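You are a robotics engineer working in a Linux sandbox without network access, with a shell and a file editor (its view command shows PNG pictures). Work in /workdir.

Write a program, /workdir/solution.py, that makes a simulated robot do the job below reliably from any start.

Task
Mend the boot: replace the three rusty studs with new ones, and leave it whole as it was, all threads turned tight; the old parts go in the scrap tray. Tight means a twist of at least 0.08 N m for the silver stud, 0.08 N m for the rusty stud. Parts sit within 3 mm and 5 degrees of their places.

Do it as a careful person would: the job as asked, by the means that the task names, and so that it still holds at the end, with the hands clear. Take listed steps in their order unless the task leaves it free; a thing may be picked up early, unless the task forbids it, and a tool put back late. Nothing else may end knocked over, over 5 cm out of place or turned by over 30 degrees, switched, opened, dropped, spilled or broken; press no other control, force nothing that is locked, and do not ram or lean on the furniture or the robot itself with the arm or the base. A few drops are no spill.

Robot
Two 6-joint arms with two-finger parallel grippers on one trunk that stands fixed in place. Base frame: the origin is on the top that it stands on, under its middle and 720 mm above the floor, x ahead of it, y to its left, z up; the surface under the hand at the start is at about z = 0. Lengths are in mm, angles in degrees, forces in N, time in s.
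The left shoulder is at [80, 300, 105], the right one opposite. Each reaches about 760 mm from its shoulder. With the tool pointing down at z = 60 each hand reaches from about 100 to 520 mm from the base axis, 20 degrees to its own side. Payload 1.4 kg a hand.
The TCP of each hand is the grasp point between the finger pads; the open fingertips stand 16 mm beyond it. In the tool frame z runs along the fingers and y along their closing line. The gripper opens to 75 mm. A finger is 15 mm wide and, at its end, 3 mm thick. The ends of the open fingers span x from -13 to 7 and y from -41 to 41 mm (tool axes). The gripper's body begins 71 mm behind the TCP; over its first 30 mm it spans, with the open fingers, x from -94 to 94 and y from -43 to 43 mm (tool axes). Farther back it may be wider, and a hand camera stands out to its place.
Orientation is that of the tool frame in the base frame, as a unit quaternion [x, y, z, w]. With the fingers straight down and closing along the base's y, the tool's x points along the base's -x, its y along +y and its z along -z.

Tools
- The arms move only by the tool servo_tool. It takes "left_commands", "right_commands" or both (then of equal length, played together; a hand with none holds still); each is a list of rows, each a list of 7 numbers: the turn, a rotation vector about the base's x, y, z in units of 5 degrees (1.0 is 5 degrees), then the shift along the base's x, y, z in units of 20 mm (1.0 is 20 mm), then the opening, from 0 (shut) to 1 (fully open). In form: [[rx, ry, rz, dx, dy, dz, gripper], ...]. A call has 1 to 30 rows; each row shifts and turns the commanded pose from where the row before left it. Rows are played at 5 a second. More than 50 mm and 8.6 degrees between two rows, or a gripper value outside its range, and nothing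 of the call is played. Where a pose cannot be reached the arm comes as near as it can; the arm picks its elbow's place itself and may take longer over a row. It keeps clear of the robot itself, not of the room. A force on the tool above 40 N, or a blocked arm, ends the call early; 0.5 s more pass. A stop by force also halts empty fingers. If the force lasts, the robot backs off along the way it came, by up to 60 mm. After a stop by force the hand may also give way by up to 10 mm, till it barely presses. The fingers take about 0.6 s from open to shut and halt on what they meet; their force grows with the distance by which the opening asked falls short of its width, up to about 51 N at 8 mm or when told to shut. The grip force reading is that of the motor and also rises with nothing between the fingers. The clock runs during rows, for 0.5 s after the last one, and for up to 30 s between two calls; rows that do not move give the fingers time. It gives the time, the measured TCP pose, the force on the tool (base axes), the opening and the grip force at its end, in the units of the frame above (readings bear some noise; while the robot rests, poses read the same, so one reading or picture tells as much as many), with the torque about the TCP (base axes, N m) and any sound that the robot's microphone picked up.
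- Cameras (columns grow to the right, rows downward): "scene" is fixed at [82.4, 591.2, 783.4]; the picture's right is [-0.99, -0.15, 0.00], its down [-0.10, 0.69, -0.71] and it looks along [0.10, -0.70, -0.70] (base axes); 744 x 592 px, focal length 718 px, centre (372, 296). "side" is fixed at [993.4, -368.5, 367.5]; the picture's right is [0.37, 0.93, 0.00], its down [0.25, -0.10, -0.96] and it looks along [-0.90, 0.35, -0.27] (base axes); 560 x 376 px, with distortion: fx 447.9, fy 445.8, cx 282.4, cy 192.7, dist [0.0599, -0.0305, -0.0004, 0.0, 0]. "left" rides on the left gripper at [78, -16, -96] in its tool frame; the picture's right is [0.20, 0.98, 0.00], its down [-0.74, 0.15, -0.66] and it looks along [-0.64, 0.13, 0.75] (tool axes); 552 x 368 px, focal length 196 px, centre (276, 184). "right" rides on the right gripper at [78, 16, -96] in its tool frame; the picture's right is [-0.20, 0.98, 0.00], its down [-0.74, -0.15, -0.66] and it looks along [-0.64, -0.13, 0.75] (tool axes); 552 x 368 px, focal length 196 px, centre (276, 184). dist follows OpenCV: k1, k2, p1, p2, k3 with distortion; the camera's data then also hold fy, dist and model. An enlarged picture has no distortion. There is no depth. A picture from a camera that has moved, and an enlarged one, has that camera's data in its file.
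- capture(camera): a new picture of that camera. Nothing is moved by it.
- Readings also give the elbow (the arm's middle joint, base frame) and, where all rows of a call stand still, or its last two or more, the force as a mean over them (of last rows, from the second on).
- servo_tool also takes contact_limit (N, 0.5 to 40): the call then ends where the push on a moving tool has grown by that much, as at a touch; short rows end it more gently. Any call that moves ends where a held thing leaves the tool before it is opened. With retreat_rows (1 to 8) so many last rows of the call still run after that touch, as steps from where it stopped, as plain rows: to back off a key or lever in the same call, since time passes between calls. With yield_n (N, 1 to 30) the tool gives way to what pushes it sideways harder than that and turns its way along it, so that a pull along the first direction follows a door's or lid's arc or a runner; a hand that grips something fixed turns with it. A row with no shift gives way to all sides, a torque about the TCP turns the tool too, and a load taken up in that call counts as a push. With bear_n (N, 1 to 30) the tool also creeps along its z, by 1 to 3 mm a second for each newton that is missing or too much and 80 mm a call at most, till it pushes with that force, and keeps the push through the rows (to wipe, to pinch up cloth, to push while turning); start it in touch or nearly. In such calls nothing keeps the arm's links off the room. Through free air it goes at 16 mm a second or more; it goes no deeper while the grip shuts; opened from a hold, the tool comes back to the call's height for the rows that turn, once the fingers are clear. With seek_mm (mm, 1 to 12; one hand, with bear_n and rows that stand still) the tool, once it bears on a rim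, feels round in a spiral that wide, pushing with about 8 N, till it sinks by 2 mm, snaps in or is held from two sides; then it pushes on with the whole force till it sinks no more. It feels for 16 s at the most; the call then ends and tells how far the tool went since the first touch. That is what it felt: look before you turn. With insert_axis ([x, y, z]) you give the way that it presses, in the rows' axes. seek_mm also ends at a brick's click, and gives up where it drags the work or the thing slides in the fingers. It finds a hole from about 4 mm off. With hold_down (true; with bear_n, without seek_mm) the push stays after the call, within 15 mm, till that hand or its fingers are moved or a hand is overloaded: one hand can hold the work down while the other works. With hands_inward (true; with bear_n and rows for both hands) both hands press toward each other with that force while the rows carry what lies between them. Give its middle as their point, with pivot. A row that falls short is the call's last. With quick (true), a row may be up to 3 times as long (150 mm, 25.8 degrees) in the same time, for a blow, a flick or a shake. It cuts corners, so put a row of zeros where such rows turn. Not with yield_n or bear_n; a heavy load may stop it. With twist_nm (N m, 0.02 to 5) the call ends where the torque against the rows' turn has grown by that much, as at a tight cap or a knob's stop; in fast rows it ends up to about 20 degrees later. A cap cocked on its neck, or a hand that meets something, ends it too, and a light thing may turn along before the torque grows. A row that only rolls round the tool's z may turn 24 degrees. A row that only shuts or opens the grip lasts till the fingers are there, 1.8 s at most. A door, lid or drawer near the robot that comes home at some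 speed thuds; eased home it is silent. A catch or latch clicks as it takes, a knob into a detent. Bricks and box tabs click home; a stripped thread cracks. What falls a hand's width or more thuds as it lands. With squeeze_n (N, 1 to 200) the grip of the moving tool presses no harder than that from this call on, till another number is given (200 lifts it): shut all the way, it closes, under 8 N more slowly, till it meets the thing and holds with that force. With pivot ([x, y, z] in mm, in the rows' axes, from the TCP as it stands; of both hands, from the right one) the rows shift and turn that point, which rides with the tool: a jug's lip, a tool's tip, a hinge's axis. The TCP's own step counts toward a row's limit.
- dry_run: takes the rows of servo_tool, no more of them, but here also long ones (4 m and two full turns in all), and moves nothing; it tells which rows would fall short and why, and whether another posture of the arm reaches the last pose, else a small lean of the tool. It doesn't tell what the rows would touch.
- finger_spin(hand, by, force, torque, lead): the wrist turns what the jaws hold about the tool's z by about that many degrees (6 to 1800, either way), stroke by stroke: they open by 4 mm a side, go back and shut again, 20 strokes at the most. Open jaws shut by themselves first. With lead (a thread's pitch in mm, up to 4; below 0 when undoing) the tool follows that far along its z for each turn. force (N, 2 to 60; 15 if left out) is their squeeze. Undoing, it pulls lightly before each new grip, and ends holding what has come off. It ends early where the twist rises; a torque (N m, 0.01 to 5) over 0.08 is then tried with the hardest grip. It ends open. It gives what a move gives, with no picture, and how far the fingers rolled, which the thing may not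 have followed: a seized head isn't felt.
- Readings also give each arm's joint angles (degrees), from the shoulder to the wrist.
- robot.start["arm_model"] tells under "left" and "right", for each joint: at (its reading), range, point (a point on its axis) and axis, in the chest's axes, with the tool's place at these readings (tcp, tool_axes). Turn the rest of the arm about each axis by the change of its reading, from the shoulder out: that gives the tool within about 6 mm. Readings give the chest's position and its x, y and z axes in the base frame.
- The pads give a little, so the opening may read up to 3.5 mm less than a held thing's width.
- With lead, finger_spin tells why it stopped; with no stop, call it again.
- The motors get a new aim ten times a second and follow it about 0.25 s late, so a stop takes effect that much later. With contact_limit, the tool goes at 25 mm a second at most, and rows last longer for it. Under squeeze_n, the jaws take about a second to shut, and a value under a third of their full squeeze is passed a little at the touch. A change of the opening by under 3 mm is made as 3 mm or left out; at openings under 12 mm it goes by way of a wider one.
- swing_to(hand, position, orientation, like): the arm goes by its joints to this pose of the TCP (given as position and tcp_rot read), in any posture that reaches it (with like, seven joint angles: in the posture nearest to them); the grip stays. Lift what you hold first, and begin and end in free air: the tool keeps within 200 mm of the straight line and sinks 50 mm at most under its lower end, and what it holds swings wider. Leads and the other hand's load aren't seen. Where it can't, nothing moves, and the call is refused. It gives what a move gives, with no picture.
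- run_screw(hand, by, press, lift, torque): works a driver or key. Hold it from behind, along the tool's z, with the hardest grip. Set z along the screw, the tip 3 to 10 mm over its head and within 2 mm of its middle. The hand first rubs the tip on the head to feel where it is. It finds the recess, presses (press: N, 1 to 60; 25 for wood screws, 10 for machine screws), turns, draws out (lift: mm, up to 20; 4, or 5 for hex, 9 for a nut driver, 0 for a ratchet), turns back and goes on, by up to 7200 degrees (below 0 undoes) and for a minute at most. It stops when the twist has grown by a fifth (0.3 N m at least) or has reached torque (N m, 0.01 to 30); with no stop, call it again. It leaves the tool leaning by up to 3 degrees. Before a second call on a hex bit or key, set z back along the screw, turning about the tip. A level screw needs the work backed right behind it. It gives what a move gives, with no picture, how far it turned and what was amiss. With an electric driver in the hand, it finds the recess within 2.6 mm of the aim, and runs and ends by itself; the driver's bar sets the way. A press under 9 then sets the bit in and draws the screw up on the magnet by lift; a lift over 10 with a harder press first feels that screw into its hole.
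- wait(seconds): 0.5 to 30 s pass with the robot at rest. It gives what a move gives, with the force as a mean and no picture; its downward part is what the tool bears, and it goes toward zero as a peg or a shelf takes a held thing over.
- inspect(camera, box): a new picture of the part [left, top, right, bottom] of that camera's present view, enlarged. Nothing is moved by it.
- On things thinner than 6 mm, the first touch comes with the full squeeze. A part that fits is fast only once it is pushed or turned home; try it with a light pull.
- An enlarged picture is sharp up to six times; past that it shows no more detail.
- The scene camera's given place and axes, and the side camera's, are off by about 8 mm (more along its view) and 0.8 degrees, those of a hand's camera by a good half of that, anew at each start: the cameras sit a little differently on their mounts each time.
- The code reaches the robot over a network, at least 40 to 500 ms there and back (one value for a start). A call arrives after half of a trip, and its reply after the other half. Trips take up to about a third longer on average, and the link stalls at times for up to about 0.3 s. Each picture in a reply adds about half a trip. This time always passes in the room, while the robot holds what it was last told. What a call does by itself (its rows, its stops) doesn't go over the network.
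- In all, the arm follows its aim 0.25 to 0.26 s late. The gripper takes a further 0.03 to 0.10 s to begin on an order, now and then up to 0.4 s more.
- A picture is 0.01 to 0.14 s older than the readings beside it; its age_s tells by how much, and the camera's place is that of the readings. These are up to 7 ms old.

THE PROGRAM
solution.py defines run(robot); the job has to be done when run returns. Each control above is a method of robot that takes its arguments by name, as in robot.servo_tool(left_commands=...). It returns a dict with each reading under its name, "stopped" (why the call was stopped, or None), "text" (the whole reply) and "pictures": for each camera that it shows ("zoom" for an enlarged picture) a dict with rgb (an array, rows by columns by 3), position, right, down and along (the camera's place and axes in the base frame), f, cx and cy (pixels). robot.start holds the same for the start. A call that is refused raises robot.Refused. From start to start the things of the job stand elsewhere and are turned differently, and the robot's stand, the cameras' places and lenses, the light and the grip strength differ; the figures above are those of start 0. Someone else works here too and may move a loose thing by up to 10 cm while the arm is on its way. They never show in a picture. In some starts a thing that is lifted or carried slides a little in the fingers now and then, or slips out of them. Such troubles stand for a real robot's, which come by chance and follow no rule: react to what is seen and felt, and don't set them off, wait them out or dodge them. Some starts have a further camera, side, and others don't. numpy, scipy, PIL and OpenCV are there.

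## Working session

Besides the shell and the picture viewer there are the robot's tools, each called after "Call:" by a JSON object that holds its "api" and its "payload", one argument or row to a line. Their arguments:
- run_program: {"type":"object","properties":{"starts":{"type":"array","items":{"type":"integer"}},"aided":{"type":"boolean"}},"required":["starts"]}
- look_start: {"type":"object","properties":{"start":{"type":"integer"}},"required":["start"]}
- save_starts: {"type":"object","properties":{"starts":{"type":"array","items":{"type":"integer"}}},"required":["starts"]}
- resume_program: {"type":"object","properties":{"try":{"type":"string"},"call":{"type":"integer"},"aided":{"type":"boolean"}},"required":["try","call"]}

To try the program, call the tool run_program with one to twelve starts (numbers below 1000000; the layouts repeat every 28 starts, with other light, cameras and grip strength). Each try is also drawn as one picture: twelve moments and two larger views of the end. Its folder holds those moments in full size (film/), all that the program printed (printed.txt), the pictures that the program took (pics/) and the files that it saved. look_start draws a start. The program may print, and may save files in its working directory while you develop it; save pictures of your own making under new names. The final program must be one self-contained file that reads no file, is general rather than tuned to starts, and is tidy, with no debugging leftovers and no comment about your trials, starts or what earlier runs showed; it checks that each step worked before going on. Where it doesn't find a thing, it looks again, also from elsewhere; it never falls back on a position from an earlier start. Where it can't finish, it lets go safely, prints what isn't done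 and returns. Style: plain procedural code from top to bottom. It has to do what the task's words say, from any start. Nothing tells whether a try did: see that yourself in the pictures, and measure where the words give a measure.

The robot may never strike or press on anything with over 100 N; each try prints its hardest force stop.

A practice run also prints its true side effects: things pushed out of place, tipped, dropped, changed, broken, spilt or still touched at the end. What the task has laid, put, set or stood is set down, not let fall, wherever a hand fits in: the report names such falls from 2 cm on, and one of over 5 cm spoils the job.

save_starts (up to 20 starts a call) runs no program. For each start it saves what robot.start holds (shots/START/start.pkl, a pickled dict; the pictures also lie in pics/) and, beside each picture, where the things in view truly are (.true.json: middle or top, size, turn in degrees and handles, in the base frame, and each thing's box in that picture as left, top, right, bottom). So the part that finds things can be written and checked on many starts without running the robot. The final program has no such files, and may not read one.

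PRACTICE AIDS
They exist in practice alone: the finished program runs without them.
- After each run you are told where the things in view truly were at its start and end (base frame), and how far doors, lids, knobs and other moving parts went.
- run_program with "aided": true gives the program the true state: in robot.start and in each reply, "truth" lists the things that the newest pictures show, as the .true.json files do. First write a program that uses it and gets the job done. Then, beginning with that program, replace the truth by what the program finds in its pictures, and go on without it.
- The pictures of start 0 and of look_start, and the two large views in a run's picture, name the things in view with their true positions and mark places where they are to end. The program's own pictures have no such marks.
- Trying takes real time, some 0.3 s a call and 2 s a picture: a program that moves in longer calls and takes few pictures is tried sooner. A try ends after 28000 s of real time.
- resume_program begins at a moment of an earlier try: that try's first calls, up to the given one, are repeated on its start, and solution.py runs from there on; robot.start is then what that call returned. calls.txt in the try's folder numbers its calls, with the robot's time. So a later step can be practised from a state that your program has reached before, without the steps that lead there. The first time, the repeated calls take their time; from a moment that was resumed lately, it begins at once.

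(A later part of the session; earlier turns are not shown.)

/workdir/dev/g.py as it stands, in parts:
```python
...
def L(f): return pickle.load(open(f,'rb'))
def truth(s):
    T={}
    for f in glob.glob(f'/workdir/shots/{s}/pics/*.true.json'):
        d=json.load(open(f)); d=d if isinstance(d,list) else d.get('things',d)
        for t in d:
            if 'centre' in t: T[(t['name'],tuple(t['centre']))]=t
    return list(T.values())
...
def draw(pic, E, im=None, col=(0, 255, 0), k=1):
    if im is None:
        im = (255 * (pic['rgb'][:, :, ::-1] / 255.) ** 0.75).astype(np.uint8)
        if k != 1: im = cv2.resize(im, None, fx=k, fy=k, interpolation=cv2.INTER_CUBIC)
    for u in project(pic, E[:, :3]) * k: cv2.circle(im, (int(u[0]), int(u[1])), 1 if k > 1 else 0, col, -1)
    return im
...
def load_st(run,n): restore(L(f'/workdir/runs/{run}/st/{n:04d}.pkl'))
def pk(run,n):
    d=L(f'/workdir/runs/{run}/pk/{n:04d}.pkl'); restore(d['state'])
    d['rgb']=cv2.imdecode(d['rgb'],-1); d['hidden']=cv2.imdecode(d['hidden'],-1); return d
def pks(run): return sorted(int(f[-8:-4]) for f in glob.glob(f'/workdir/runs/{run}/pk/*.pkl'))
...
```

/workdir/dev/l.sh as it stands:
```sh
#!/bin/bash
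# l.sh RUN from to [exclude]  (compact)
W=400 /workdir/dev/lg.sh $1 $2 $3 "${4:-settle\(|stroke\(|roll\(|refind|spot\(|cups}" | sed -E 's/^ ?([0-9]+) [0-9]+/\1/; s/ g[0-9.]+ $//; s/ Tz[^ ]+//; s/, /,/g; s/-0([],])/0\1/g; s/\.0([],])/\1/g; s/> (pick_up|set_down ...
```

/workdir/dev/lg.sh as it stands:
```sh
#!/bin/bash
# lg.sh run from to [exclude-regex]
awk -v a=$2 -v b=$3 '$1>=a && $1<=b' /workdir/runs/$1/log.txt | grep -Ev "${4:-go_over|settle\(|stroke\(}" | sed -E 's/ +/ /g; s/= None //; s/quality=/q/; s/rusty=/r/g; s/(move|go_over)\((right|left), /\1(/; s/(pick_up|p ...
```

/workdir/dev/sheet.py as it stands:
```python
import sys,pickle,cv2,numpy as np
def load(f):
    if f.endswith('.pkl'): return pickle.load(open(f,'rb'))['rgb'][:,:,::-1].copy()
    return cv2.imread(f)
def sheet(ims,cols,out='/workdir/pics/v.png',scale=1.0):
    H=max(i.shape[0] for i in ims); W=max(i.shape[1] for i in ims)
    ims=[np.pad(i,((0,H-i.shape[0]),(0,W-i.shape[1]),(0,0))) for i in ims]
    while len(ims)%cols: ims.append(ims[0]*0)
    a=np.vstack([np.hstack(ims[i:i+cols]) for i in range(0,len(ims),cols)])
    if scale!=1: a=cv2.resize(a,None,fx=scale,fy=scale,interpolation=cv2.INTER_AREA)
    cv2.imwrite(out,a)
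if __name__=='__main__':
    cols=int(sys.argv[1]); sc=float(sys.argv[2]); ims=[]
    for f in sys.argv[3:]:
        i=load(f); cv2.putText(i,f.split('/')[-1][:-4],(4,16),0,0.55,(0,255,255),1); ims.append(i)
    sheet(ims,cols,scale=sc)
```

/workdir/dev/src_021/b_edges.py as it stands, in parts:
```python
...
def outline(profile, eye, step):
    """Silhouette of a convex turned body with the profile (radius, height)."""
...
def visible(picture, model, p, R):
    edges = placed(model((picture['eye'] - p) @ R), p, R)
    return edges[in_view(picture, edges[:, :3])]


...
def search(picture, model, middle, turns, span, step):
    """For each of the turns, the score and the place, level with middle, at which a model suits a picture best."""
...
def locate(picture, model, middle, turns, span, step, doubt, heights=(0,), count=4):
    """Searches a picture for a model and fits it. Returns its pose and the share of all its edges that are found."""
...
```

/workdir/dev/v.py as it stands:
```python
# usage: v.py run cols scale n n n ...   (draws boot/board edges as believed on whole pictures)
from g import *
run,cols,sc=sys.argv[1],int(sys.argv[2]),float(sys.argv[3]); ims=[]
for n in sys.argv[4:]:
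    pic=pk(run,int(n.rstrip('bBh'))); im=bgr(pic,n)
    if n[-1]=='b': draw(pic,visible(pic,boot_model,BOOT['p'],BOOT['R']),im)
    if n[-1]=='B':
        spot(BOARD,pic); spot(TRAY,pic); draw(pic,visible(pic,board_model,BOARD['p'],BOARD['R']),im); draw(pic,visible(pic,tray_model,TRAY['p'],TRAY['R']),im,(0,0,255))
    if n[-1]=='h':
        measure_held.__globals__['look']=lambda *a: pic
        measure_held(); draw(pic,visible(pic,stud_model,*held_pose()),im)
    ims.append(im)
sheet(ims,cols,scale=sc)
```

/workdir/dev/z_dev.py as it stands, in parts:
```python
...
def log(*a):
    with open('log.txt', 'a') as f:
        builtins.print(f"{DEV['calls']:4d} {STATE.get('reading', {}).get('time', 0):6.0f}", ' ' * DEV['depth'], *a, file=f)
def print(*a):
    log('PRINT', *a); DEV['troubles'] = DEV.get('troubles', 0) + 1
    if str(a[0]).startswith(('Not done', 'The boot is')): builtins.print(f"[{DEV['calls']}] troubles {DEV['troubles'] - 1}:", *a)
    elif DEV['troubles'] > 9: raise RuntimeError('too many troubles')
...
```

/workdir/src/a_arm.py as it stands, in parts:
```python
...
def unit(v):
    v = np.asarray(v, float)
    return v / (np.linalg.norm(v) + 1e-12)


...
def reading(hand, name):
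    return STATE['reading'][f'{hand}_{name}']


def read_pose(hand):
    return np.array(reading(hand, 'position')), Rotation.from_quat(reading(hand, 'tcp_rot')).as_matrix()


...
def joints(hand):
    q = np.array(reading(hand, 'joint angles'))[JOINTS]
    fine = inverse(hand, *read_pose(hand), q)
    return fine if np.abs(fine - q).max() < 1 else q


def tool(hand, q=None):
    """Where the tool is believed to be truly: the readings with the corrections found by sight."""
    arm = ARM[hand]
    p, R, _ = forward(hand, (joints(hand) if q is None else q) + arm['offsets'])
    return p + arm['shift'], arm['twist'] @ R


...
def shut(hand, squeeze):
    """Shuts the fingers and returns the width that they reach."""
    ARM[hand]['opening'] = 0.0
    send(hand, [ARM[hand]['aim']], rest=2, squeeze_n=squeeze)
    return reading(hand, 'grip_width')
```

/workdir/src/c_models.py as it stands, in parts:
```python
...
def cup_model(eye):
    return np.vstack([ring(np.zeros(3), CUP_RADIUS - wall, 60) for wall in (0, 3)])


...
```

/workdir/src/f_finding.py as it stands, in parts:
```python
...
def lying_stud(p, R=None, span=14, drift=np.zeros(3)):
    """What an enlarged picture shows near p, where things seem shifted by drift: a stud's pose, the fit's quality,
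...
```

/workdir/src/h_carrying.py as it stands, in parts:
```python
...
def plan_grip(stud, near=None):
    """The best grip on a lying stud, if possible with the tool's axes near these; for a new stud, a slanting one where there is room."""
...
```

```bash
cd /workdir; W=230 dev/l.sh 024_start40 575 700 "spot\(|refind|settle" | grep -v "^[0-9]* lying_stud.*q0.[0-2]" | head -100
```

```text
576 lying_stud = {p=[199.9,-210.7,11.4] R=<y-106 z[-0.28,-0.96,0.02]> q0.50 high=2.81 rFalse} TRUE silver [207,-200,9] yaw-16.0 tilt90 z[0,17] 
576 plan_grip = ([199.8,-211.7,22.3],<y89 z[0,0,-1]>,33) 
578 go_over([199.8,-211.7,62.3],<y89 z[0,0,-1]>) -> r [203.9,-209.6,63.4] <y89 z[0,0.01,-1]> F[0,1,1.7] w33.5
579 lying_stud = {p=[197.4,-213.2,11] R=<y-105 z[-0.27,-0.96,-0.04]> q0.59 high=2.32 rFalse} TRUE silver [207,-200,9] yaw-16.0 tilt90 z[0,17] 
579 plan_grip = ([197.4,-214.1,21.8],<y90 z[0,0,-1]>,33) 
580 move([197.4,-214.1,41.8],<y90 z[0,0,-1]>) -> r [198.6,-213.8,41.2] <y90 z[0,0,-1]> F[0.5,0.3,-0.1] w33.5
581 lying_stud = {p=[196.9,-212.4,10.3] R=<y-105 z[-0.27,-0.96,-0.05]> q0.62 high=1.56 rFalse} TRUE silver [207,-200,9] yaw-16.0 tilt90 z[0,17] 
581 plan_grip = ([196.9,-213.4,21.1],<y90 z[0,0,-1]>,33) 
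583 move([196.9,-213.4,35.1],<y90 z[0,0,-1]>) -> r [196.6,-213.6,34.7] <y90 z[0,0,-1]> F[0.6,0,2.6] w33.5
584 move([196.9,-213.4,21.1],<y90 z[0,0,-1]>) -> r [196.2,-213.7,21.1] <y90 z[0,0,-1]> F[0.5,0.1,1.4] w33.5
585 shut(right,25) = 20.00 -> r [195.3,-213,20] <y90 z[0,0,-1]> F[1.4,0,3.3] w20.0
586 move([195.3,-213,44],<y90 z[0,0,-1]>) -> r [195,-213.3,43.6] <y90 z[0,0,-1]> F[0.6,-0.5,-1.1] w20.0
587 measure_held() = pic ([-2.3,0,11.1],<y-165 z[0.97,0.26,0.03]>) world ([194.9,-211,32.6],<y-105 z[-0.26,-0.96,-0.03]>)TRUE silver [205,-199,32] yaw-15.0 tilt90 z[23,41] 
587 plan_standing(3) 
587 > lay_down()
588 go_over([197.9,-324.3,181],<y-10 z[0,0,-1]>) -> r [197.1,-322.2,181.7] <y-10 z[0.13,-0.02,-0.99]> F[1.2,0.7,0.9] w20.0
590 measure_held() = pic ([-2.1,0.1,10.7],<y-165 z[0.96,0.26,0.03]>) world ([200.6,-322.6,171.4],<y-205 z[-0.89,0.42,-0.16]>)TRUE silver [206,-311,170] yaw-114.0 tilt96 z[160,181] 
590 plan_laying(list19,([241.4,-642.1,13],[95.9,-562.6,13],[238.4,-571.6,13],[398.9,-73.6,13],[92.9,-531.1,13],[430.4,-196.6,13],[308.9,-565.6,13],[407.9,-195.1,13])) = ([225,-301.3,19.5],<y75 z[-0.04,-0.07,-1]>) 
591 go_over([225,-301.3,54.5],<y75 z[-0.04,-0.07,-1]>) -> r [223.7,-302.2,54] <y75 z[-0.04,-0.07,-1]> F[0.2,1.6,1.6] w20.0
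591 > set_down
592 move([225,-301.3,27.5],<y75 z[-0.04,-0.07,-1]>) -> r [224.2,-302.4,27.6] <y75 z[-0.04,-0.08,-1]> F[-0.6,-1,2] w20.0
593 move([225,-301.3,22.5],<y75 z[-0.04,-0.07,-1]>) -> r [225,-301.3,21.9] <y75 z[-0.05,-0.08,-1]> F[0,-0.5,0.8] w20.0
594 move([225,-301.3,19],<y75 z[-0.04,-0.07,-1]>) -> r [225.1,-301.2,20] <y74 z[-0.05,-0.07,-1]> F[-0.3,1.4,3.8] w20.0
595 move([225,-301.3,15.5],<y75 z[-0.04,-0.07,-1]>) -> r [225.5,-300.9,19.8] <y75 z[-0.05,-0.08,-1]> F[-0.1,0.5,6.8] w20.0
596 move([225.5,-300.9,18.8],<y75 z[-0.04,-0.07,-1]>) -> r [225.4,-301.2,20.3] <y75 z[-0.05,-0.07,-1]> F[2.9,1.2,0.2] w20.0
598 move([225.4,-301.1,45.3],<y75 z[-0.04,-0.07,-1]>) -> r [224.8,-300.7,45.4] <y75 z[-0.04,-0.08,-1]> F[0.6,-1.4,-1.9] w30.8
598 < set_down = ([225.4,-299.9,9.5],<y-120 z[-0.5,-0.86,0.05]>) 
599 lying_stud = {p=[225,-300.6,10.5] R=<y-119 z[-0.48,-0.88,-0.01]> q0.60 high=1.98 rFalse} TRUE silver [237,-288,9] yaw-29.0 tilt90 z[0,17] 
599 < lay_down = {p=[225,-300.6,10.5] R=<y-119 z[-0.48,-0.88,-0.01]> rFalse laid=True q0.60 high=1.98 drift=[0,0,2]} 
599 > pick_up
599 plan_grip = ([220.6,-308.6,19.2],<y-119 z[0.32,0.58,-0.75]>,31.00) 
600 PRINT put_in: a place is out of reach
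600 > put_in(3)
600 > find_loose(False,2)
601 go_over([200,-300,181],<y0 z[0,0,-1]>) -> r [201.1,-299,180.9] <y-0 z[0.12,0,-0.99]> F[0.7,1,-0.5] w30.8
602 cups ([302.9,-480,97.2])
603 lying_stud = {p=[229.6,-297.2,14.7] R=<y-120 z[-0.49,-0.87,-0.04]> q0.46 high=5.98 rFalse} TRUE silver [237,-288,9] yaw-29.0 tilt90 z[0,17] 
604 lying_stud = {p=[241.8,-635.4,1] R=<y2 z[0.92,-0.01,0.39]> q0.31 high=-8.60 rFalse} TRUE none cpu2
605 lying_stud = {p=[422.7,-190.7,11.9] R=<y-84 z[0.1,-0.67,0.74]> q0.61 high=2.42 rFalse} TRUE silver [432,-180,10] yaw4.0 tilt42 z[-5,25] 
605 < find_loose = {p=[422.7,-190.7,11.9] R=<y-84 z[0.1,-0.67,0.74]> q0.61 high=2.42 rFalse} 
605 > pick_up
606 go_over([403.6,-196.5,181],<y17 z[0,0,-1]>) -> r [404.9,-195.4,178.3] <y16 z[0.14,0.04,-0.99]> F[-3.3,-1.1,-1.6] w30.8
608 lying_stud = {p=[425.4,-191.5,8.4] R=<y-85 z[0.06,-0.67,0.74]> q0.54 high=-1.05 rFalse} TRUE silver [432,-180,10] yaw4.0 tilt42 z[-5,25] 
608 plan_grip = ([425.4,-192.3,20.9],<y-85 z[0,-0.02,-1]>,31.00) 
610 go_over([425.4,-192.3,60.9],<y-85 z[0,-0.02,-1]>) -> r [429.1,-192.8,60.1] <y-86 z[0,-0.02,-1]> F[2.1,1.4,0.4] w30.8
611 lying_stud = {p=[425.4,-191.9,7.6] R=<y-86 z[0.07,-0.69,0.72]> q0.55 high=-1.66 rFalse} TRUE silver [432,-180,10] yaw4.0 tilt42 z[-5,25] 
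611 plan_grip = ([425.5,-192.5,20.1],<y-84 z[0,-0.03,-1]>,31.00) 
612 move([425.5,-192.5,40.1],<y-84 z[0,-0.03,-1]>) -> r [423.1,-193.2,37.8] <y-84 z[-0.02,-0.03,-1]> F[-0.2,-1.2,0.9] w30.8
613 lying_stud = {p=[424.1,-189.3,8.6] R=<y-86 z[0.08,-0.72,0.69]> q0.60 high=-0.66 rFalse} TRUE silver [432,-180,10] yaw4.0 tilt42 z[-5,25] 
613 plan_grip = ([424.2,-189.7,21.1],<y-84 z[0.01,-0.05,-1]>,31.00) 
615 move([424.2,-189.7,35.1],<y-84 z[0.01,-0.05,-1]>) -> r [423.2,-188.7,34.1] <y-84 z[0,-0.05,-1]> F[3.4,0.1,0.9] w30.8
619 move([424.2,-189.7,21.1],<y-84 z[0.01,-0.05,-1]>) -> r [423.6,-190.2,20.1] <y-84 z[0.01,-0.05,-1]> F[-0.2,0.3,1] w30.8
620 shut(right,25) = 18.60 -> r [423.5,-190.3,17.7] <y-84 z[0,-0.05,-1]> F[0.2,1.1,0.4] w18.6
621 move([423.5,-190.3,41.7],<y-84 z[0.01,-0.05,-1]>) -> r [423.4,-191.6,37.8] <y-84 z[-0.01,-0.05,-1]> F[0.5,0.6,-1.8] w18.6
622 measure_held() = pic ([0.3,0.3,8.8],<y4 z[-0.74,-0.04,-0.67]>) world ([423.6,-191.7,29],<y-88 z[0.04,-0.7,0.71]>)TRUE silver [431,-181,30] yaw4.0 tilt41 z[15,45] 
622 plan_standing(3) 
622 > lay_down()
623 go_over([197.9,-324.3,181],<y-10 z[0,0,-1]>) -> r [193.8,-324.3,182.5] <y-10 z[0.11,-0.03,-0.99]> F[1,-0.3,0.6] w18.6
625 measure_held() = pic ([-0.9,0.2,10.3],<y2 z[-0.74,-0.02,-0.67]>) world ([195.8,-324.5,172.4],<y-12 z[0.65,-0.13,0.75]>)TRUE silver [205,-315,171] yaw79.0 tilt38 z[156,186] 
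625 plan_laying(list17,([91.1,-556.3,13],[223.1,-307.3,13],[242.6,-638.8,13],[400.1,-70.3,13],[94.1,-530.8,13],[241.1,-565.3,13],[325.1,-40.3,13],[310.1,-562.3,13])) = ([238.2,-230.3,17.2],<y-207 z[0.56,-0.3,-0.78]>) 
626 go_over([238.2,-230.3,52.2],<y-207 z[0.56,-0.3,-0.78]>) -> r [241.1,-231.6,54.9] <y-207 z[0.55,-0.3,-0.78]> F[-1.6,1.1,1.7] w18.6
626 > set_down
627 move([238.2,-230.3,25.2],<y-207 z[0.56,-0.3,-0.78]>) -> r [237.2,-230.2,23.4] <y-207 z[0.55,-0.3,-0.78]> F[-0.1,0.1,1.2] w18.6
628 move([238.2,-230.3,20.2],<y-207 z[0.56,-0.3,-0.78]>) -> r [237.7,-231.1,20.4] <y-207 z[0.56,-0.3,-0.77]> F[-0.6,0.5,2.3] w18.6
629 move([238.2,-230.3,16.7],<y-207 z[0.56,-0.3,-0.78]>) -> r [238.1,-231.3,19.5] <y-207 z[0.56,-0.31,-0.77]> F[-4.3,2.8,6.6] w18.6
630 move([238.2,-230.3,13.2],<y-207 z[0.56,-0.3,-0.78]>) -> r [238.6,-231.2,19.4] <y-207 z[0.57,-0.31,-0.76]> F[-5.3,0.8,13.6] w18.6
631 move([238.6,-231.2,18.4],<y-207 z[0.56,-0.3,-0.78]>) -> r [238.8,-231.8,20.7] <y-206 z[0.58,-0.3,-0.76]> F[-0.6,2.1,0.1] w18.6
633 move([238.4,-230.5,45.2],<y-206 z[0.57,-0.29,-0.77]>) -> r [237.5,-229.3,44.5] <y-206 z[0.57,-0.3,-0.77]> F[0.5,0.7,-1.5] w29.4
633 < set_down = ([244,-234.9,12.3],<y-208 z[-0.89,0.46,0.03]>) 
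634 lying_stud = {p=[243.6,-233.8,10.4] R=<y-205 z[-0.91,0.42,-0.06]> q0.55 high=1.63 rFalse} TRUE silver [250,-218,9] yaw-117.0 tilt90 z[0,17] 
634 < lay_down = {p=[243.6,-233.8,10.4] R=<y-205 z[-0.91,0.42,-0.06]> rFalse laid=True q0.55 high=1.63 drift=[0,0,1.6]} 
634 > pick_up
634 plan_grip = ([235.3,-230,18.9],<y-205 z[0.61,-0.28,-0.74]>,31.00) 
636 go_over([235.3,-230,58.9],<y-205 z[0.61,-0.28,-0.74]>) -> r [233,-229.2,56.3] <y-205 z[0.61,-0.27,-0.74]> F[-0.2,-0.6,0.6] w29.4
637 lying_stud = {p=[244.5,-233.8,10.8] R=<y-205 z[-0.9,0.42,-0.07]> q0.52 high=2.03 rFalse} TRUE silver [250,-218,9] yaw-117.0 tilt90 z[0,17] 
637 plan_grip = ([236.2,-229.8,19.3],<y-205 z[0.62,-0.29,-0.73]>,31.00) 
638 move([236.2,-229.8,39.3],<y-205 z[0.62,-0.29,-0.73]>) -> r [234.8,-231.4,36.4] <y-205 z[0.61,-0.29,-0.74]> F[-2.2,0.4,2.2] w29.4
639 lying_stud = {p=[243.4,-233.6,10.1] R=<y-206 z[-0.9,0.44,-0.07]> q0.51 high=1.29 rFalse} TRUE silver [250,-218,9] yaw-117.0 tilt90 z[0,17] 
639 plan_grip = ([235.1,-229.5,18.5],<y-206 z[0.62,-0.3,-0.73]>,31.00) 
641 move([235.1,-229.5,32.5],<y-206 z[0.62,-0.3,-0.73]>) -> r [235.3,-230.4,32.6] <y-206 z[0.62,-0.31,-0.72]> F[0.5,-0.8,-0.3] w29.4
642 move([235.1,-229.5,18.5],<y-206 z[0.62,-0.3,-0.73]>) -> r [235.4,-230.8,24.5] <y-206 z[0.62,-0.31,-0.72]> F[-6.5,-4.2,19.5] w31.6
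643 move([235.1,-229.5,16.5],<y-206 z[0.62,-0.3,-0.73]>) -> r [235,-231,24.6] <y-206 z[0.62,-0.31,-0.72]> F[-4.3,-5.5,19.4] w31.6
643 PRINT put_in: the fingers met something beside a stud
643 > put_in(3)
643 > find_loose(False,2)
644 go_over([200,-300,181],<y0 z[0,0,-1]>) -> r [197.6,-301.1,182.1] <y0 z[0.11,-0.01,-0.99]> F[-0.6,1.2,-0.8] w32.1
645 cups ([303.4,-479.9,97.2])
646 lying_stud = {p=[244.9,-229.9,10.3] R=<y-208 z[-0.88,0.47,-0.02]> q0.53 high=1.74 rFalse} TRUE silver [250,-218,9] yaw-117.0 tilt90 z[0,17] 
647 lying_stud = {p=[231.1,-297.6,11.2] R=<y-120 z[-0.49,-0.87,-0.03]> q0.49 high=2.57 rFalse} TRUE silver [237,-288,9] yaw-29.0 tilt90 z[0,17] 
650 lying_stud = {p=[407.9,-62.4,8.9] R=<y-132 z[-0.45,-0.57,0.68]> q0.32 high=-0.38 rFalse} TRUE none cpu2
651 lying_stud = {p=[437.2,-307,23.6] R=<y-46 z[0.66,-0.68,-0.33]> q0.73 high=2.04 rTrue} TRUE rusty [446,-297,21] yaw-106.0 tilt109 z[5,37] 
652 lying_stud = {p=[322.5,-572.4,1.1] R=<y-145 z[-0.82,-0.56,-0.07]> q0.43 high=-7.67 rFalse} TRUE none cpu2
652 < find_loose = {p=[322.5,-572.4,1.1] R=<y-145 z[-0.82,-0.56,-0.07]> q0.43 high=-7.67 rFalse} 
652 > pick_up
653 go_over([308.6,-558,181],<y-46 z[0,0,-1]>) -> r [307.7,-555.5,186] <y-46 z[0.09,-0.1,-0.99]> F[-2.4,1.7,-2] w32.1
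655 PRINT put_in: a stud is not where it was seen
655 > put_in(3)
655 > find_loose(False,2)
656 go_over([200,-300,181],<y0 z[0,0,-1]>) -> r [196.4,-299.4,181.6] <y-0 z[0.1,0,-1]> F[1.2,-0.1,1.1] w32.1
657 cups ([303.6,-478.2,97.5])
```

```bash
cd /workdir; cat > dev/t50.py <<'E'
import re,glob,numpy as np
for d in sorted(glob.glob('/workdir/runs/02[014]_start*')):
    Ls=open(d+'/log.txt').read().split('\n'); grip=None; stud=None; seen=False
    for i,l in enumerate(Ls):
        if 'lying_stud(' in l: stud=l
        if 'plan_grip(' in l: grip=l; seen=False
        if grip and not seen and ('shut(right, 25)' in l or 'met something' in l):
            seen=True
            m=re.search(r"= \(\[([^\]]*)\], <y(-?\d+) z\[([^\]]*)\]>",grip)
            if not m: continue
            p=np.array(eval(m[1])); z=np.array(eval(m[3])); lean=np.degrees(np.arctan2(np.hypot(*z[:2]),-z[2]))
            if lean<30: continue
            mm=re.search(r"-> +r \[([^\]]*)\] <y(-?\d+) z\[([^\]]*)\]> F\[([^\]]*)\].* w([\d.]+)",Ls[i-1])
            q=np.array(eval(mm[1])); z2=np.array(eval(mm[3])); l2=np.degrees(np.arctan2(np.hypot(*z2[:2]),-z2[2]))
            s=re.search(r"R=<y-?\d+ z\[([^\]]*)\]>.*high=(-?[\d.]+)",stud); 
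            c=q[2]+68*np.cos(np.radians(l2))-94*np.sin(np.radians(l2))-float(s[2])
            print(d[-11:],l.split()[0],'MET' if 'met' in l else '   ',p,'lean %.0f/%.1f'%(lean,l2),'dz %.1f'%(q[2]-p[2]),'F',mm[4],'rise %.0f'%np.degrees(np.arcsin(eval(s[1])[2])),'high',s[2],'corner z %.1f'%c, 'yaw',m[2])
E
python3 dev/t50.py
```

```text
Traceback (most recent call last):
  File "/workdir/dev/t50.py", line 16, in <module>
    c=q[2]+68*np.cos(np.radians(l2))-94*np.sin(np.radians(l2))-float(s[2])
                                                                     ~^^^
TypeError: 'NoneType' object is not subscriptable
```

```bash
cd /workdir; sed -i 's/02\[014\]_start/02[14]_start/; s/^            c=q/            if not s: continue\n            c=q/' dev/t50.py; python3 dev/t50.py
```

```text
/021_start1 537     [ 274.3 -309.6   39. ] lean 39/38.9 dz -0.3 F 0.7, -0.6, 2.0 rise -0 high 3.39 corner z 29.1 yaw -131
/021_start1 689     [ 273.4 -312.6   38.1] lean 44/43.8 dz -0.9 F -0.8, -0.8, 4.1 rise 0 high 3.26 corner z 17.9 yaw -122
/021_start1 871     [ 263.2 -330.8   37. ] lean 40/40.0 dz 0.2 F 0.2, -0.3, 2.3 rise 4 high 1.20 corner z 27.7 yaw -254
021_start12 615     [ 313.7 -238.3   36.1] lean 42/41.3 dz 0.1 F -0.2, -1.2, 1.8 rise -1 high 0.90 corner z 24.3 yaw -104
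021_start23 383     [ 240.  -342.    36.5] lean 48/47.8 dz 0.2 F -0.6, -1.3, 0.4 rise -1 high 2.26 corner z 10.5 yaw -141
021_start23 605     [ 241.6 -309.7   37. ] lean 48/47.9 dz 0.0 F 0.3, -0.4, 0.8 rise -1 high 2.76 corner z 10.0 yaw -117
021_start23 752     [ 245.7 -343.8   37.6] lean 48/48.1 dz 0.4 F 0.0, 1.6, 0.8 rise -1 high 3.40 corner z 10.1 yaw -145
/021_start3 405 MET [ 324.9 -185.3   38.1] lean 43/42.6 dz 4.4 F -3.9, -1.8, 11.1 rise -3 high 2.84 corner z 26.1 yaw -107
/021_start3 471 MET [ 235.4 -223.4   20.4] lean 42/45.5 dz 43.4 F -0.3, 2.5, -0.3 rise -3 high 3.06 corner z 41.4 yaw -207
/021_start8 571     [ 264.7 -268.6   37.6] lean 48/47.7 dz 0.5 F -0.9, 0.0, -0.2 rise -1 high 3.38 corner z 10.9 yaw -221
/021_start8 755     [ 274.2 -199.4   37. ] lean 41/41.4 dz -0.6 F -0.6, 0.9, 1.3 rise -2 high 1.62 corner z 23.7 yaw -92
024_start29 408     [ 268.6 -329.2   30.7] lean 46/45.6 dz -0.7 F -0.6, 0.1, 0.9 rise -2 high -3.96 corner z 14.3 yaw -237
024_start29 559     [ 262.9 -310.3   33.2] lean 47/47.0 dz 1.6 F -0.9, -0.5, 1.5 rise -3 high -1.36 corner z 13.8 yaw -133
024_start29 722     [ 267.6 -308.4   36.8] lean 47/47.0 dz 1.0 F 0.6, 0.4, 1.2 rise -3 high 2.26 corner z 13.1 yaw -126
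024_start30 404     [ 251.3 -339.7   36.6] lean 48/47.8 dz 0.0 F -0.1, -0.4, 1.4 rise -1 high 2.36 corner z 10.3 yaw -141
024_start30 559     [ 245.1 -336.3   39.3] lean 49/49.3 dz 0.0 F 0.2, 0.0, 1.7 rise -2 high 5.20 corner z 7.1 yaw -137
024_start33 391     [ 319.  -197.2   32.5] lean 42/42.3 dz 2.8 F -1.8, -1.2, 10.7 rise -3 high -2.79 corner z 25.1 yaw -96
024_start33 558     [ 218.5 -146.7   19. ] lean 42/41.8 dz 2.3 F -2.8, -3.7, 7.8 rise -1 high 1.74 corner z 7.6 yaw -89
024_start36 459     [ 263.9 -269.4   36.8] lean 48/48.4 dz -0.9 F 0.8, -0.9, 4.5 rise -2 high 2.63 corner z 8.1 yaw -221
024_start36 617 MET [ 274.2 -197.3   36.3] lean 43/43.1 dz 4.1 F -4.0, -1.1, 16.1 rise -4 high 0.99 corner z 24.9 yaw -102
024_start36 660     [ 268.9 -279.9   36.1] lean 46/46.4 dz -0.8 F 0.3, 0.8, 0.9 rise -2 high 1.44 corner z 12.7 yaw -123
024_start36 855 MET [ 275.  -190.7   34.5] lean 43/42.8 dz 7.2 F -5.0, -1.4, 16.9 rise -3 high -0.79 corner z 28.4 yaw -103
024_start36 879 MET [ 275.9 -190.8   35.7] lean 42/42.3 dz 4.5 F -4.0, -0.4, 13.8 rise -3 high 0.33 corner z 27.0 yaw -102
024_start36 905 MET [ 275.3 -190.9   34.5] lean 42/42.4 dz 6.1 F -5.6, 0.3, 16.4 rise -3 high -0.80 corner z 28.1 yaw -102
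024_start36 943 MET [ 275.3 -190.8   34.5] lean 42/42.4 dz 6.1 F -4.7, -1.4, 15.3 rise -3 high -0.80 corner z 28.1 yaw -102
024_start40 416     [ 297.8 -305.4   36.9] lean 46/46.2 dz -0.4 F -0.8, 1.3, 1.0 rise -2 high 2.23 corner z 13.6 yaw -142
024_start40 643 MET [ 235.1 -229.5   18.5] lean 43/43.9 dz 6.1 F -4.3, -5.5, 19.4 rise -4 high 1.29 corner z 7.1 yaw -206
024_start40 679 MET [ 235.4 -230.    18.6] lean 43/43.3 dz 7.2 F -4.8, -2.7, 15.9 rise -4 high 1.31 corner z 9.4 yaw -207
024_start40 734 MET [ 235.2 -230.7   19.6] lean 43/43.1 dz 4.3 F -7.5, -3.9, 21.1 rise -4 high 2.39 corner z 6.8 yaw -206
024_start45 491     [ 264.4 -340.4   32.6] lean 48/48.0 dz -1.6 F 0.0, -0.6, 1.3 rise -1 high -1.59 corner z 8.2 yaw -141
024_start45 776     [ 265.1 -364.4   32.3] lean 39/39.4 dz -0.1 F 0.0, -0.1, 1.7 rise -0 high -3.31 corner z 28.3 yaw -258
024_start46 524     [ 242.6 -330.4   35.2] lean 48/48.0 dz -0.9 F -0.2, 0.1, 1.0 rise -1 high 1.02 corner z 8.9 yaw -126
024_start46 681     [ 247.5 -320.8   38. ] lean 41/41.3 dz 1.3 F -3.0, 0.8, 7.6 rise -2 high 2.63 corner z 25.8 yaw -251
024_start46 896     [ 247.6 -320.8   36.2] lean 42/41.9 dz 3.3 F -3.6, 0.7, 10.7 rise -3 high 0.86 corner z 26.4 yaw -249
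024_start51 322     [ 243.3 -254.9   36.9] lean 44/43.7 dz 0.8 F -1.4, 0.9, 6.9 rise 1 high 1.98 corner z 19.9 yaw -116
024_start51 491     [ 248.5 -219.6   35.7] lean 41/41.4 dz 3.3 F -3.8, -2.9, 11.6 rise -2 high 0.29 corner z 27.5 yaw -104
024_start53 386     [ 200.9 -417.1   18.9] lean 41/42.1 dz 2.2 F -0.8, 0.8, 9.0 rise -3 high 1.52 corner z 7.0 yaw -146
024_start53 630     [ 254.3 -387.6   35.8] lean 43/43.2 dz -1.2 F 0.1, -1.1, 1.0 rise -2 high 0.73 corner z 19.0 yaw -251
```

```bash
cd /workdir/dev; cat > t51.py <<'E'
from g import *
for run,n in (('024_start36',617),('024_start36',855),('024_start36',879),('024_start36',905),('024_start40',643),('024_start40',679),('024_start40',734),('021_start3',405)):
    try: load_st(run,n)
    except Exception as e: print(run,n,e); continue
    p,R=read_pose('right'); F=np.array(reading('right','force')); T=np.array(reading('right','wrist_torque'))*1000
    r=np.cross(F,T)/(F@F)
    pt,Rt=tool('right')
    print(run,n,'F',F,'T',T,'lever(world)',r,'tool',r@R,'dir',unit(F)@R,'read lean %.1f believed %.1f'%(np.degrees(np.arccos(-R[2,2])),np.degrees(np.arccos(-Rt[2,2]))), 'side tilt %.1f %.1f'%(np.degrees(np.arcsin(R[2,1])),np.degrees(np.arcsin(Rt[2,1]))), joints('right'))
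E
python3 t51.py; python3 v.py 024_start40 2 1.0 637 639 634 640 2>&1 | tail -1; ls ../runs/024_start40/film
```

```text
024_start36 617 F [-4.  -1.1 16.1] T [-1810.    60.  -470.] lever(world) [  -1.62 -112.22   -8.07] tool [-86.9   21.79 -68.09] dir [ 0.55 -0.27 -0.79] read lean 41.8 believed 43.0 side tilt -2.9 -0.5 [-12.05  -5.37 148.52  40.    48.32  89.7 ]
024_start36 855 F [-5.  -1.4 16.9] T [-1770.   220.  -510.] lever(world) [  -9.61 -103.86  -11.45] tool [-84.35  14.17 -60.78] dir [ 0.52 -0.31 -0.8 ] read lean 41.8 believed 42.9 side tilt -3.0 0.1 [-12.17  -5.43 148.65  39.21  48.28  90.81]
024_start36 879 F [-4.  -0.4 13.8] T [-1480.    60.  -360.] lever(world) [  -3.31 -105.83   -4.03] tool [-80.73  18.24 -66.15] dir [ 0.56 -0.32 -0.77] read lean 41.1 believed 42.2 side tilt -3.3 -0.2 [-11.64  -5.05 148.17  40.23  49.04  89.95]
024_start36 905 F [-5.6  0.3 16.4] T [-1900.    90.  -610.] lever(world) [  -5.52 -115.1     0.22] tool [-84.41  20.04 -75.83] dir [ 0.57 -0.37 -0.73] read lean 41.4 believed 42.5 side tilt -3.2 -0.0 [-11.91  -5.33 148.52  39.23  48.7   91.16]
024_start40 643 F [-4.3 -5.5 19.4] T [1440. 1640.  850.] lever(world) [-85.84  74.31   2.04] tool [-84.07 -25.75 -71.87] dir [ 0.57  0.28 -0.77] read lean 40.3 believed 44.1 side tilt -3.2 0.6 [ 74.07  -8.19 155.16  39.83 129.84 -74.47]
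024_start40 679 F [-4.8 -2.7 15.9] T [1180. 1420.  460.] lever(world) [-84.13  74.06 -12.82] tool [-93.04 -23.48 -59.33] dir [ 0.48  0.22 -0.85] read lean 40.1 believed 43.3 side tilt -3.5 0.2 [ 73.71  -7.59 154.29  40.25 129.59 -73.67]
024_start40 734 F [-7.5 -3.9 21.1] T [1290. 2000.  670.] lever(world) [-86.73  62.41 -19.29] tool [-93.94 -14.06 -52.6 ] dir [ 0.44  0.25 -0.86] read lean 40.1 believed 43.4 side tilt -3.1 0.7 [ 73.88  -8.16 155.3   39.39 129.65 -75.05]
021_start3 405 F [-3.9 -1.8 11.1] T [-1290.   290.  -460.] lever(world) [ -16.88 -113.74  -24.38] tool [-100.92   18.9   -57.22] dir [ 0.43 -0.29 -0.86] read lean 41.5 believed 42.7 side tilt -1.2 0.2 [ -6.11  -1.25 144.9   27.47  49.29 105.29]
FileNotFoundError: [Errno 2] No such file or directory: '/workdir/runs/024_start40/pk/0640.pkl'
00_0s.png
01_42s.png
02_91s.png
03_133s.png
04_191s.png
05_300s.png
06_412s.png
07_644s.png
08_753s.png
09_884s.png
10_1091s.png
11_1223s.png
```

```bash
cd /workdir/dev; python3 - <<'E'
from g import *
print([n for n in pks('024_start53') if 340<n<372])
for t in truth(25): print(t['name'],t['centre'],t.get('size'))
E
python3 v.py 024_start53 2 1.4 351 355
```

```text
[348, 351, 352, 353, 355, 356, 359, 361, 370, 371]
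football boot [165.0, -56.0, 57.0] [265.0, 110.0, 114.0]
silver stud [281.0, -339.0, 9.0] [20.0, 17.0, 25.0]
silver stud [194.0, 41.0, 120.0] [20.0, 17.0, 25.0]
silver stud [134.0, -78.0, 120.0] [20.0, 17.0, 25.0]
silver stud [207.0, -410.0, 9.0] [20.0, 17.0, 25.0]
silver stud [280.0, -586.0, 9.0] [20.0, 17.0, 25.0]
silver stud [185.0, -139.0, 120.0] [20.0, 17.0, 25.0]
rusty stud [151.0, 44.0, 120.0] [20.0, 17.0, 25.0]
rusty stud [193.0, -83.0, 120.0] [20.0, 17.0, 25.0]
rusty stud [133.0, -135.0, 120.0] [20.0, 17.0, 25.0]
white wipe [475.0, -191.0, 30.0] None
black right sandal [416.0, 160.0, 40.0] [270.0, 108.0, 79.0]
cotton swab [565.0, 296.0, 23.0] [73.0, 5.0, 5.0]
cotton swab [568.0, 289.0, 27.0] [73.0, 5.0, 5.0]
scrap tray [375.0, -455.0, 19.0] [150.0, 110.0, 22.0]
```

View /workdir/pics/v.png

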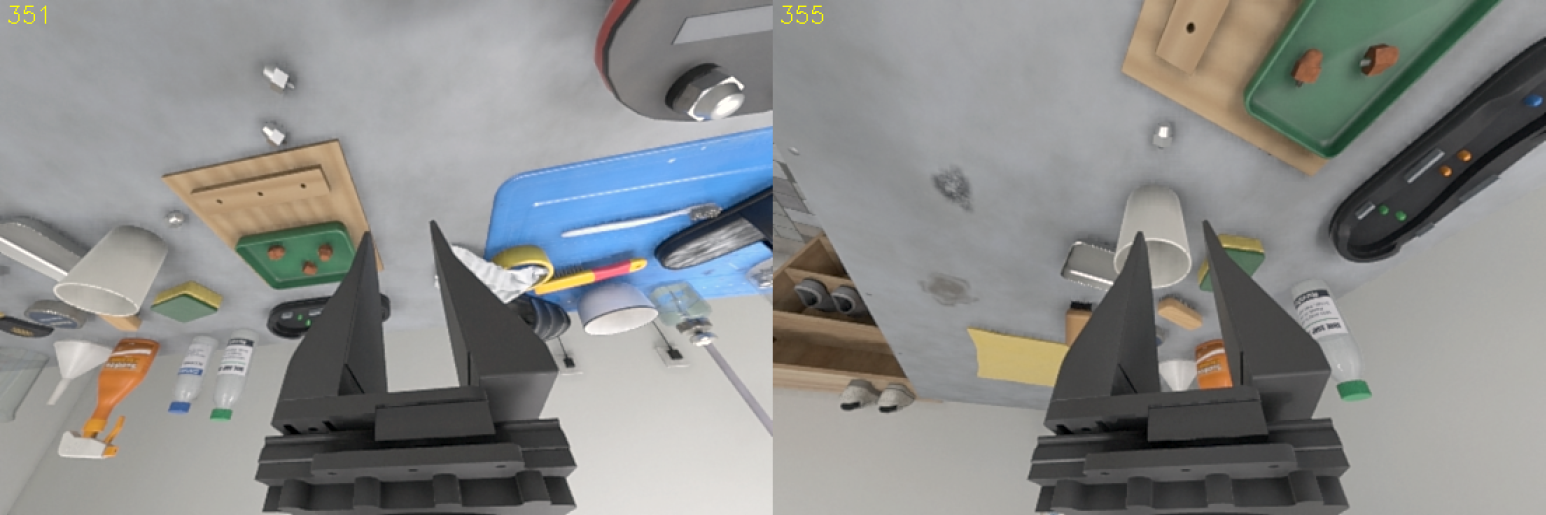

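```bash
cd /workdir/dev; python3 - <<'E'
from g import *
import collections
names=collections.Counter()
for run in sorted(glob.glob('/workdir/runs/024_*')):
    r=run.split('/')[-1]; seen={}
    for n in pks(r):
        d=L(f'{run}/pk/{n:04d}.pkl')
        for t in d['truth'] or []:
            if 'centre' in t and 'stud' not in t['name'] and t['name'] not in('football boot','scrap tray'):
                c=np.array(t['centre'][:2])
                if np.hypot(*(c-[60,-300]))<520: seen[(t['name'],tuple(np.round(c/10)))]=(t['centre'],t.get('size'))
    print(r,[(k[0],v[0],v[1]) for k,v in seen.items()])
E
```

```text
024_start29 [('yellow tape roll', [480.0, -48.0, 15.0], [88.0, 87.0, 30.0]), ('cream brush cup', [310.0, -570.0, 48.0], [76.0, 74.0, 95.0]), ('white wipe', [475.0, -91.0, 30.0], None), ('black sandal sole', [563.0, -405.0, 15.0], [257.0, 116.0, 30.0]), ('sponge', [450.0, -610.0, 16.0], None), ('steel dish for used swabs', [300.0, -700.0, 9.0], [130.0, 90.0, 18.0])]
024_start30 [('white wipe', [475.0, 9.0, 30.0], None), ('cream brush cup', [310.0, -470.0, 48.0], [76.0, 74.0, 95.0]), ('steel dish for used swabs', [300.0, -600.0, 9.0], [130.0, 90.0, 18.0]), ('sponge', [450.0, -510.0, 16.0], None)]
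024_start31 [('white wipe', [475.0, 9.0, 30.0], None), ('cream brush cup', [310.0, -470.0, 48.0], [76.0, 74.0, 95.0]), ('sponge', [450.0, -510.0, 16.0], None)]
024_start33 [('white wipe', [475.0, 9.0, 30.0], None), ('cream brush cup', [310.0, -470.0, 48.0], [76.0, 74.0, 95.0]), ('sponge', [450.0, -510.0, 16.0], None), ('steel dish for used swabs', [300.0, -600.0, 9.0], [130.0, 90.0, 18.0])]
024_start36 [('white wipe', [475.0, 9.0, 30.0], None), ('cream brush cup', [310.0, -470.0, 48.0], [76.0, 74.0, 95.0]), ('sponge', [450.0, -510.0, 16.0], None), ('steel dish for used swabs', [300.0, -600.0, 9.0], [130.0, 90.0, 18.0])]
024_start40 [('white wipe', [475.0, 9.0, 30.0], None), ('cream brush cup', [310.0, -470.0, 48.0], [76.0, 74.0, 95.0]), ('sponge', [450.0, -510.0, 16.0], None), ('steel dish for used swabs', [300.0, -600.0, 9.0], [130.0, 90.0, 18.0])]
024_start45 [('white wipe', [475.0, -41.0, 30.0], None), ('cream brush cup', [310.0, -520.0, 48.0], [76.0, 74.0, 95.0]), ('yellow tape roll', [480.0, 2.0, 15.0], [88.0, 87.0, 30.0]), ('black sandal sole', [573.0, -287.0, 15.0], [257.0, 116.0, 30.0]), ('sponge', [450.0, -560.0, 16.0], None), ('steel dish for used swabs', [300.0, -650.0, 9.0], [130.0, 90.0, 18.0])]
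024_start46 [('white wipe', [475.0, 9.0, 30.0], None), ('cream brush cup', [310.0, -470.0, 48.0], [76.0, 74.0, 95.0]), ('sponge', [450.0, -510.0, 16.0], None), ('steel dish for used swabs', [300.0, -600.0, 9.0], [130.0, 90.0, 18.0])]
024_start51 [('white wipe', [475.0, 9.0, 30.0], None), ('cream brush cup', [310.0, -470.0, 48.0], [76.0, 74.0, 95.0]), ('sponge', [450.0, -510.0, 16.0], None), ('steel dish for used swabs', [300.0, -600.0, 9.0], [130.0, 90.0, 18.0])]
024_start53 [('pale blue toothbrush', [415.0, -9.0, 7.0], [177.0, 12.0, 15.0]), ('white wipe', [475.0, -191.0, 30.0], None), ('yellow tape roll', [480.0, -148.0, 15.0], [88.0, 87.0, 30.0]), ('cream brush cup', [310.0, -670.0, 48.0], [76.0, 74.0, 95.0]), ('cream brush cup', [314.0, -684.0, 48.0], [76.0, 74.0, 95.0]), ('cream brush cup', [317.0, -692.0, 48.0], [76.0, 74.0, 95.0])]
```

```bash
cd /workdir/dev; cat > t52.py <<'E'
from g import *
CUPS={29:-570,45:-520,53:-670}
pics=[]
for s in (29,30,33,36,40,45,46,53):
    r=f'024_start{s}'; last=[]
    for n in pks(r):
        d=L(f'/workdir/runs/{r}/pk/{n:04d}.pkl')
        if d['hand']=='right' and d['f']<260 and d['eye'][2]>240 and all(np.linalg.norm(d['eye']-e)>25 for e in last):
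            last.append(d['eye']); pics.append((r,n,np.array([310,CUPS.get(s,-470),95.])))
pickle.dump(pics,open('cuppics.pkl','wb')); print(len(pics))
# shape of the cup
ims=[]
for r,n in (('024_start53',351),('024_start53',355),('024_start40',602),('024_start40',654)):
    pic=pk(r,n); c=[p for p in pics if p[0]==r][0][2]
    def model(eye):
        return np.vstack([cup_model(eye),outline(np.array([[RB,-95],[38,0.]]),eye,4)])
    best=None
    for RB in (26,29,32,35):
        p,R,q=locate(pic,model,c,[np.eye(3)],40,2.5,(20,20,6,2,2,1),(-8,0,8))
        print(r,n,RB,p,round(q,2))
        if best is None or q>best[0]: best=(q,p,R,RB)
    q,p,R,RB=best
    ims.append(draw(pic,visible(pic,model,p,R),k=2))
sheet(ims,2,scale=0.75)
E
python3 t52.py
```

```text
99
024_start53 351 26 [ 307.95 -660.07  101.15] 0.64
024_start53 351 29 [ 310.54 -665.77   98.78] 0.7
024_start53 351 32 [ 312.51 -670.36   96.92] 0.78
024_start53 351 35 [ 316.78 -678.64   93.67] 0.74
024_start53 355 26 [ 308.35 -669.96  101.68] 0.53
024_start53 355 29 [ 309.26 -671.16   99.85] 0.61
024_start53 355 32 [ 310.59 -673.86   97.43] 0.69
024_start53 355 35 [ 310.44 -673.49   98.31] 0.58
024_start40 602 26 [ 297.15 -472.93  103.17] 0.6
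024_start40 602 29 [ 299.89 -476.8   100.08] 0.69
024_start40 602 32 [ 302.15 -479.3    97.89] 0.75
024_start40 602 35 [ 305.72 -483.75   94.45] 0.7
024_start40 654 26 [ 303.13 -483.13   94.34] 0.7
024_start40 654 29 [ 303.13 -483.13   94.34] 0.7
024_start40 654 32 [ 303.13 -483.13   94.34] 0.7
024_start40 654 35 [ 303.13 -483.12   94.35] 0.7
```

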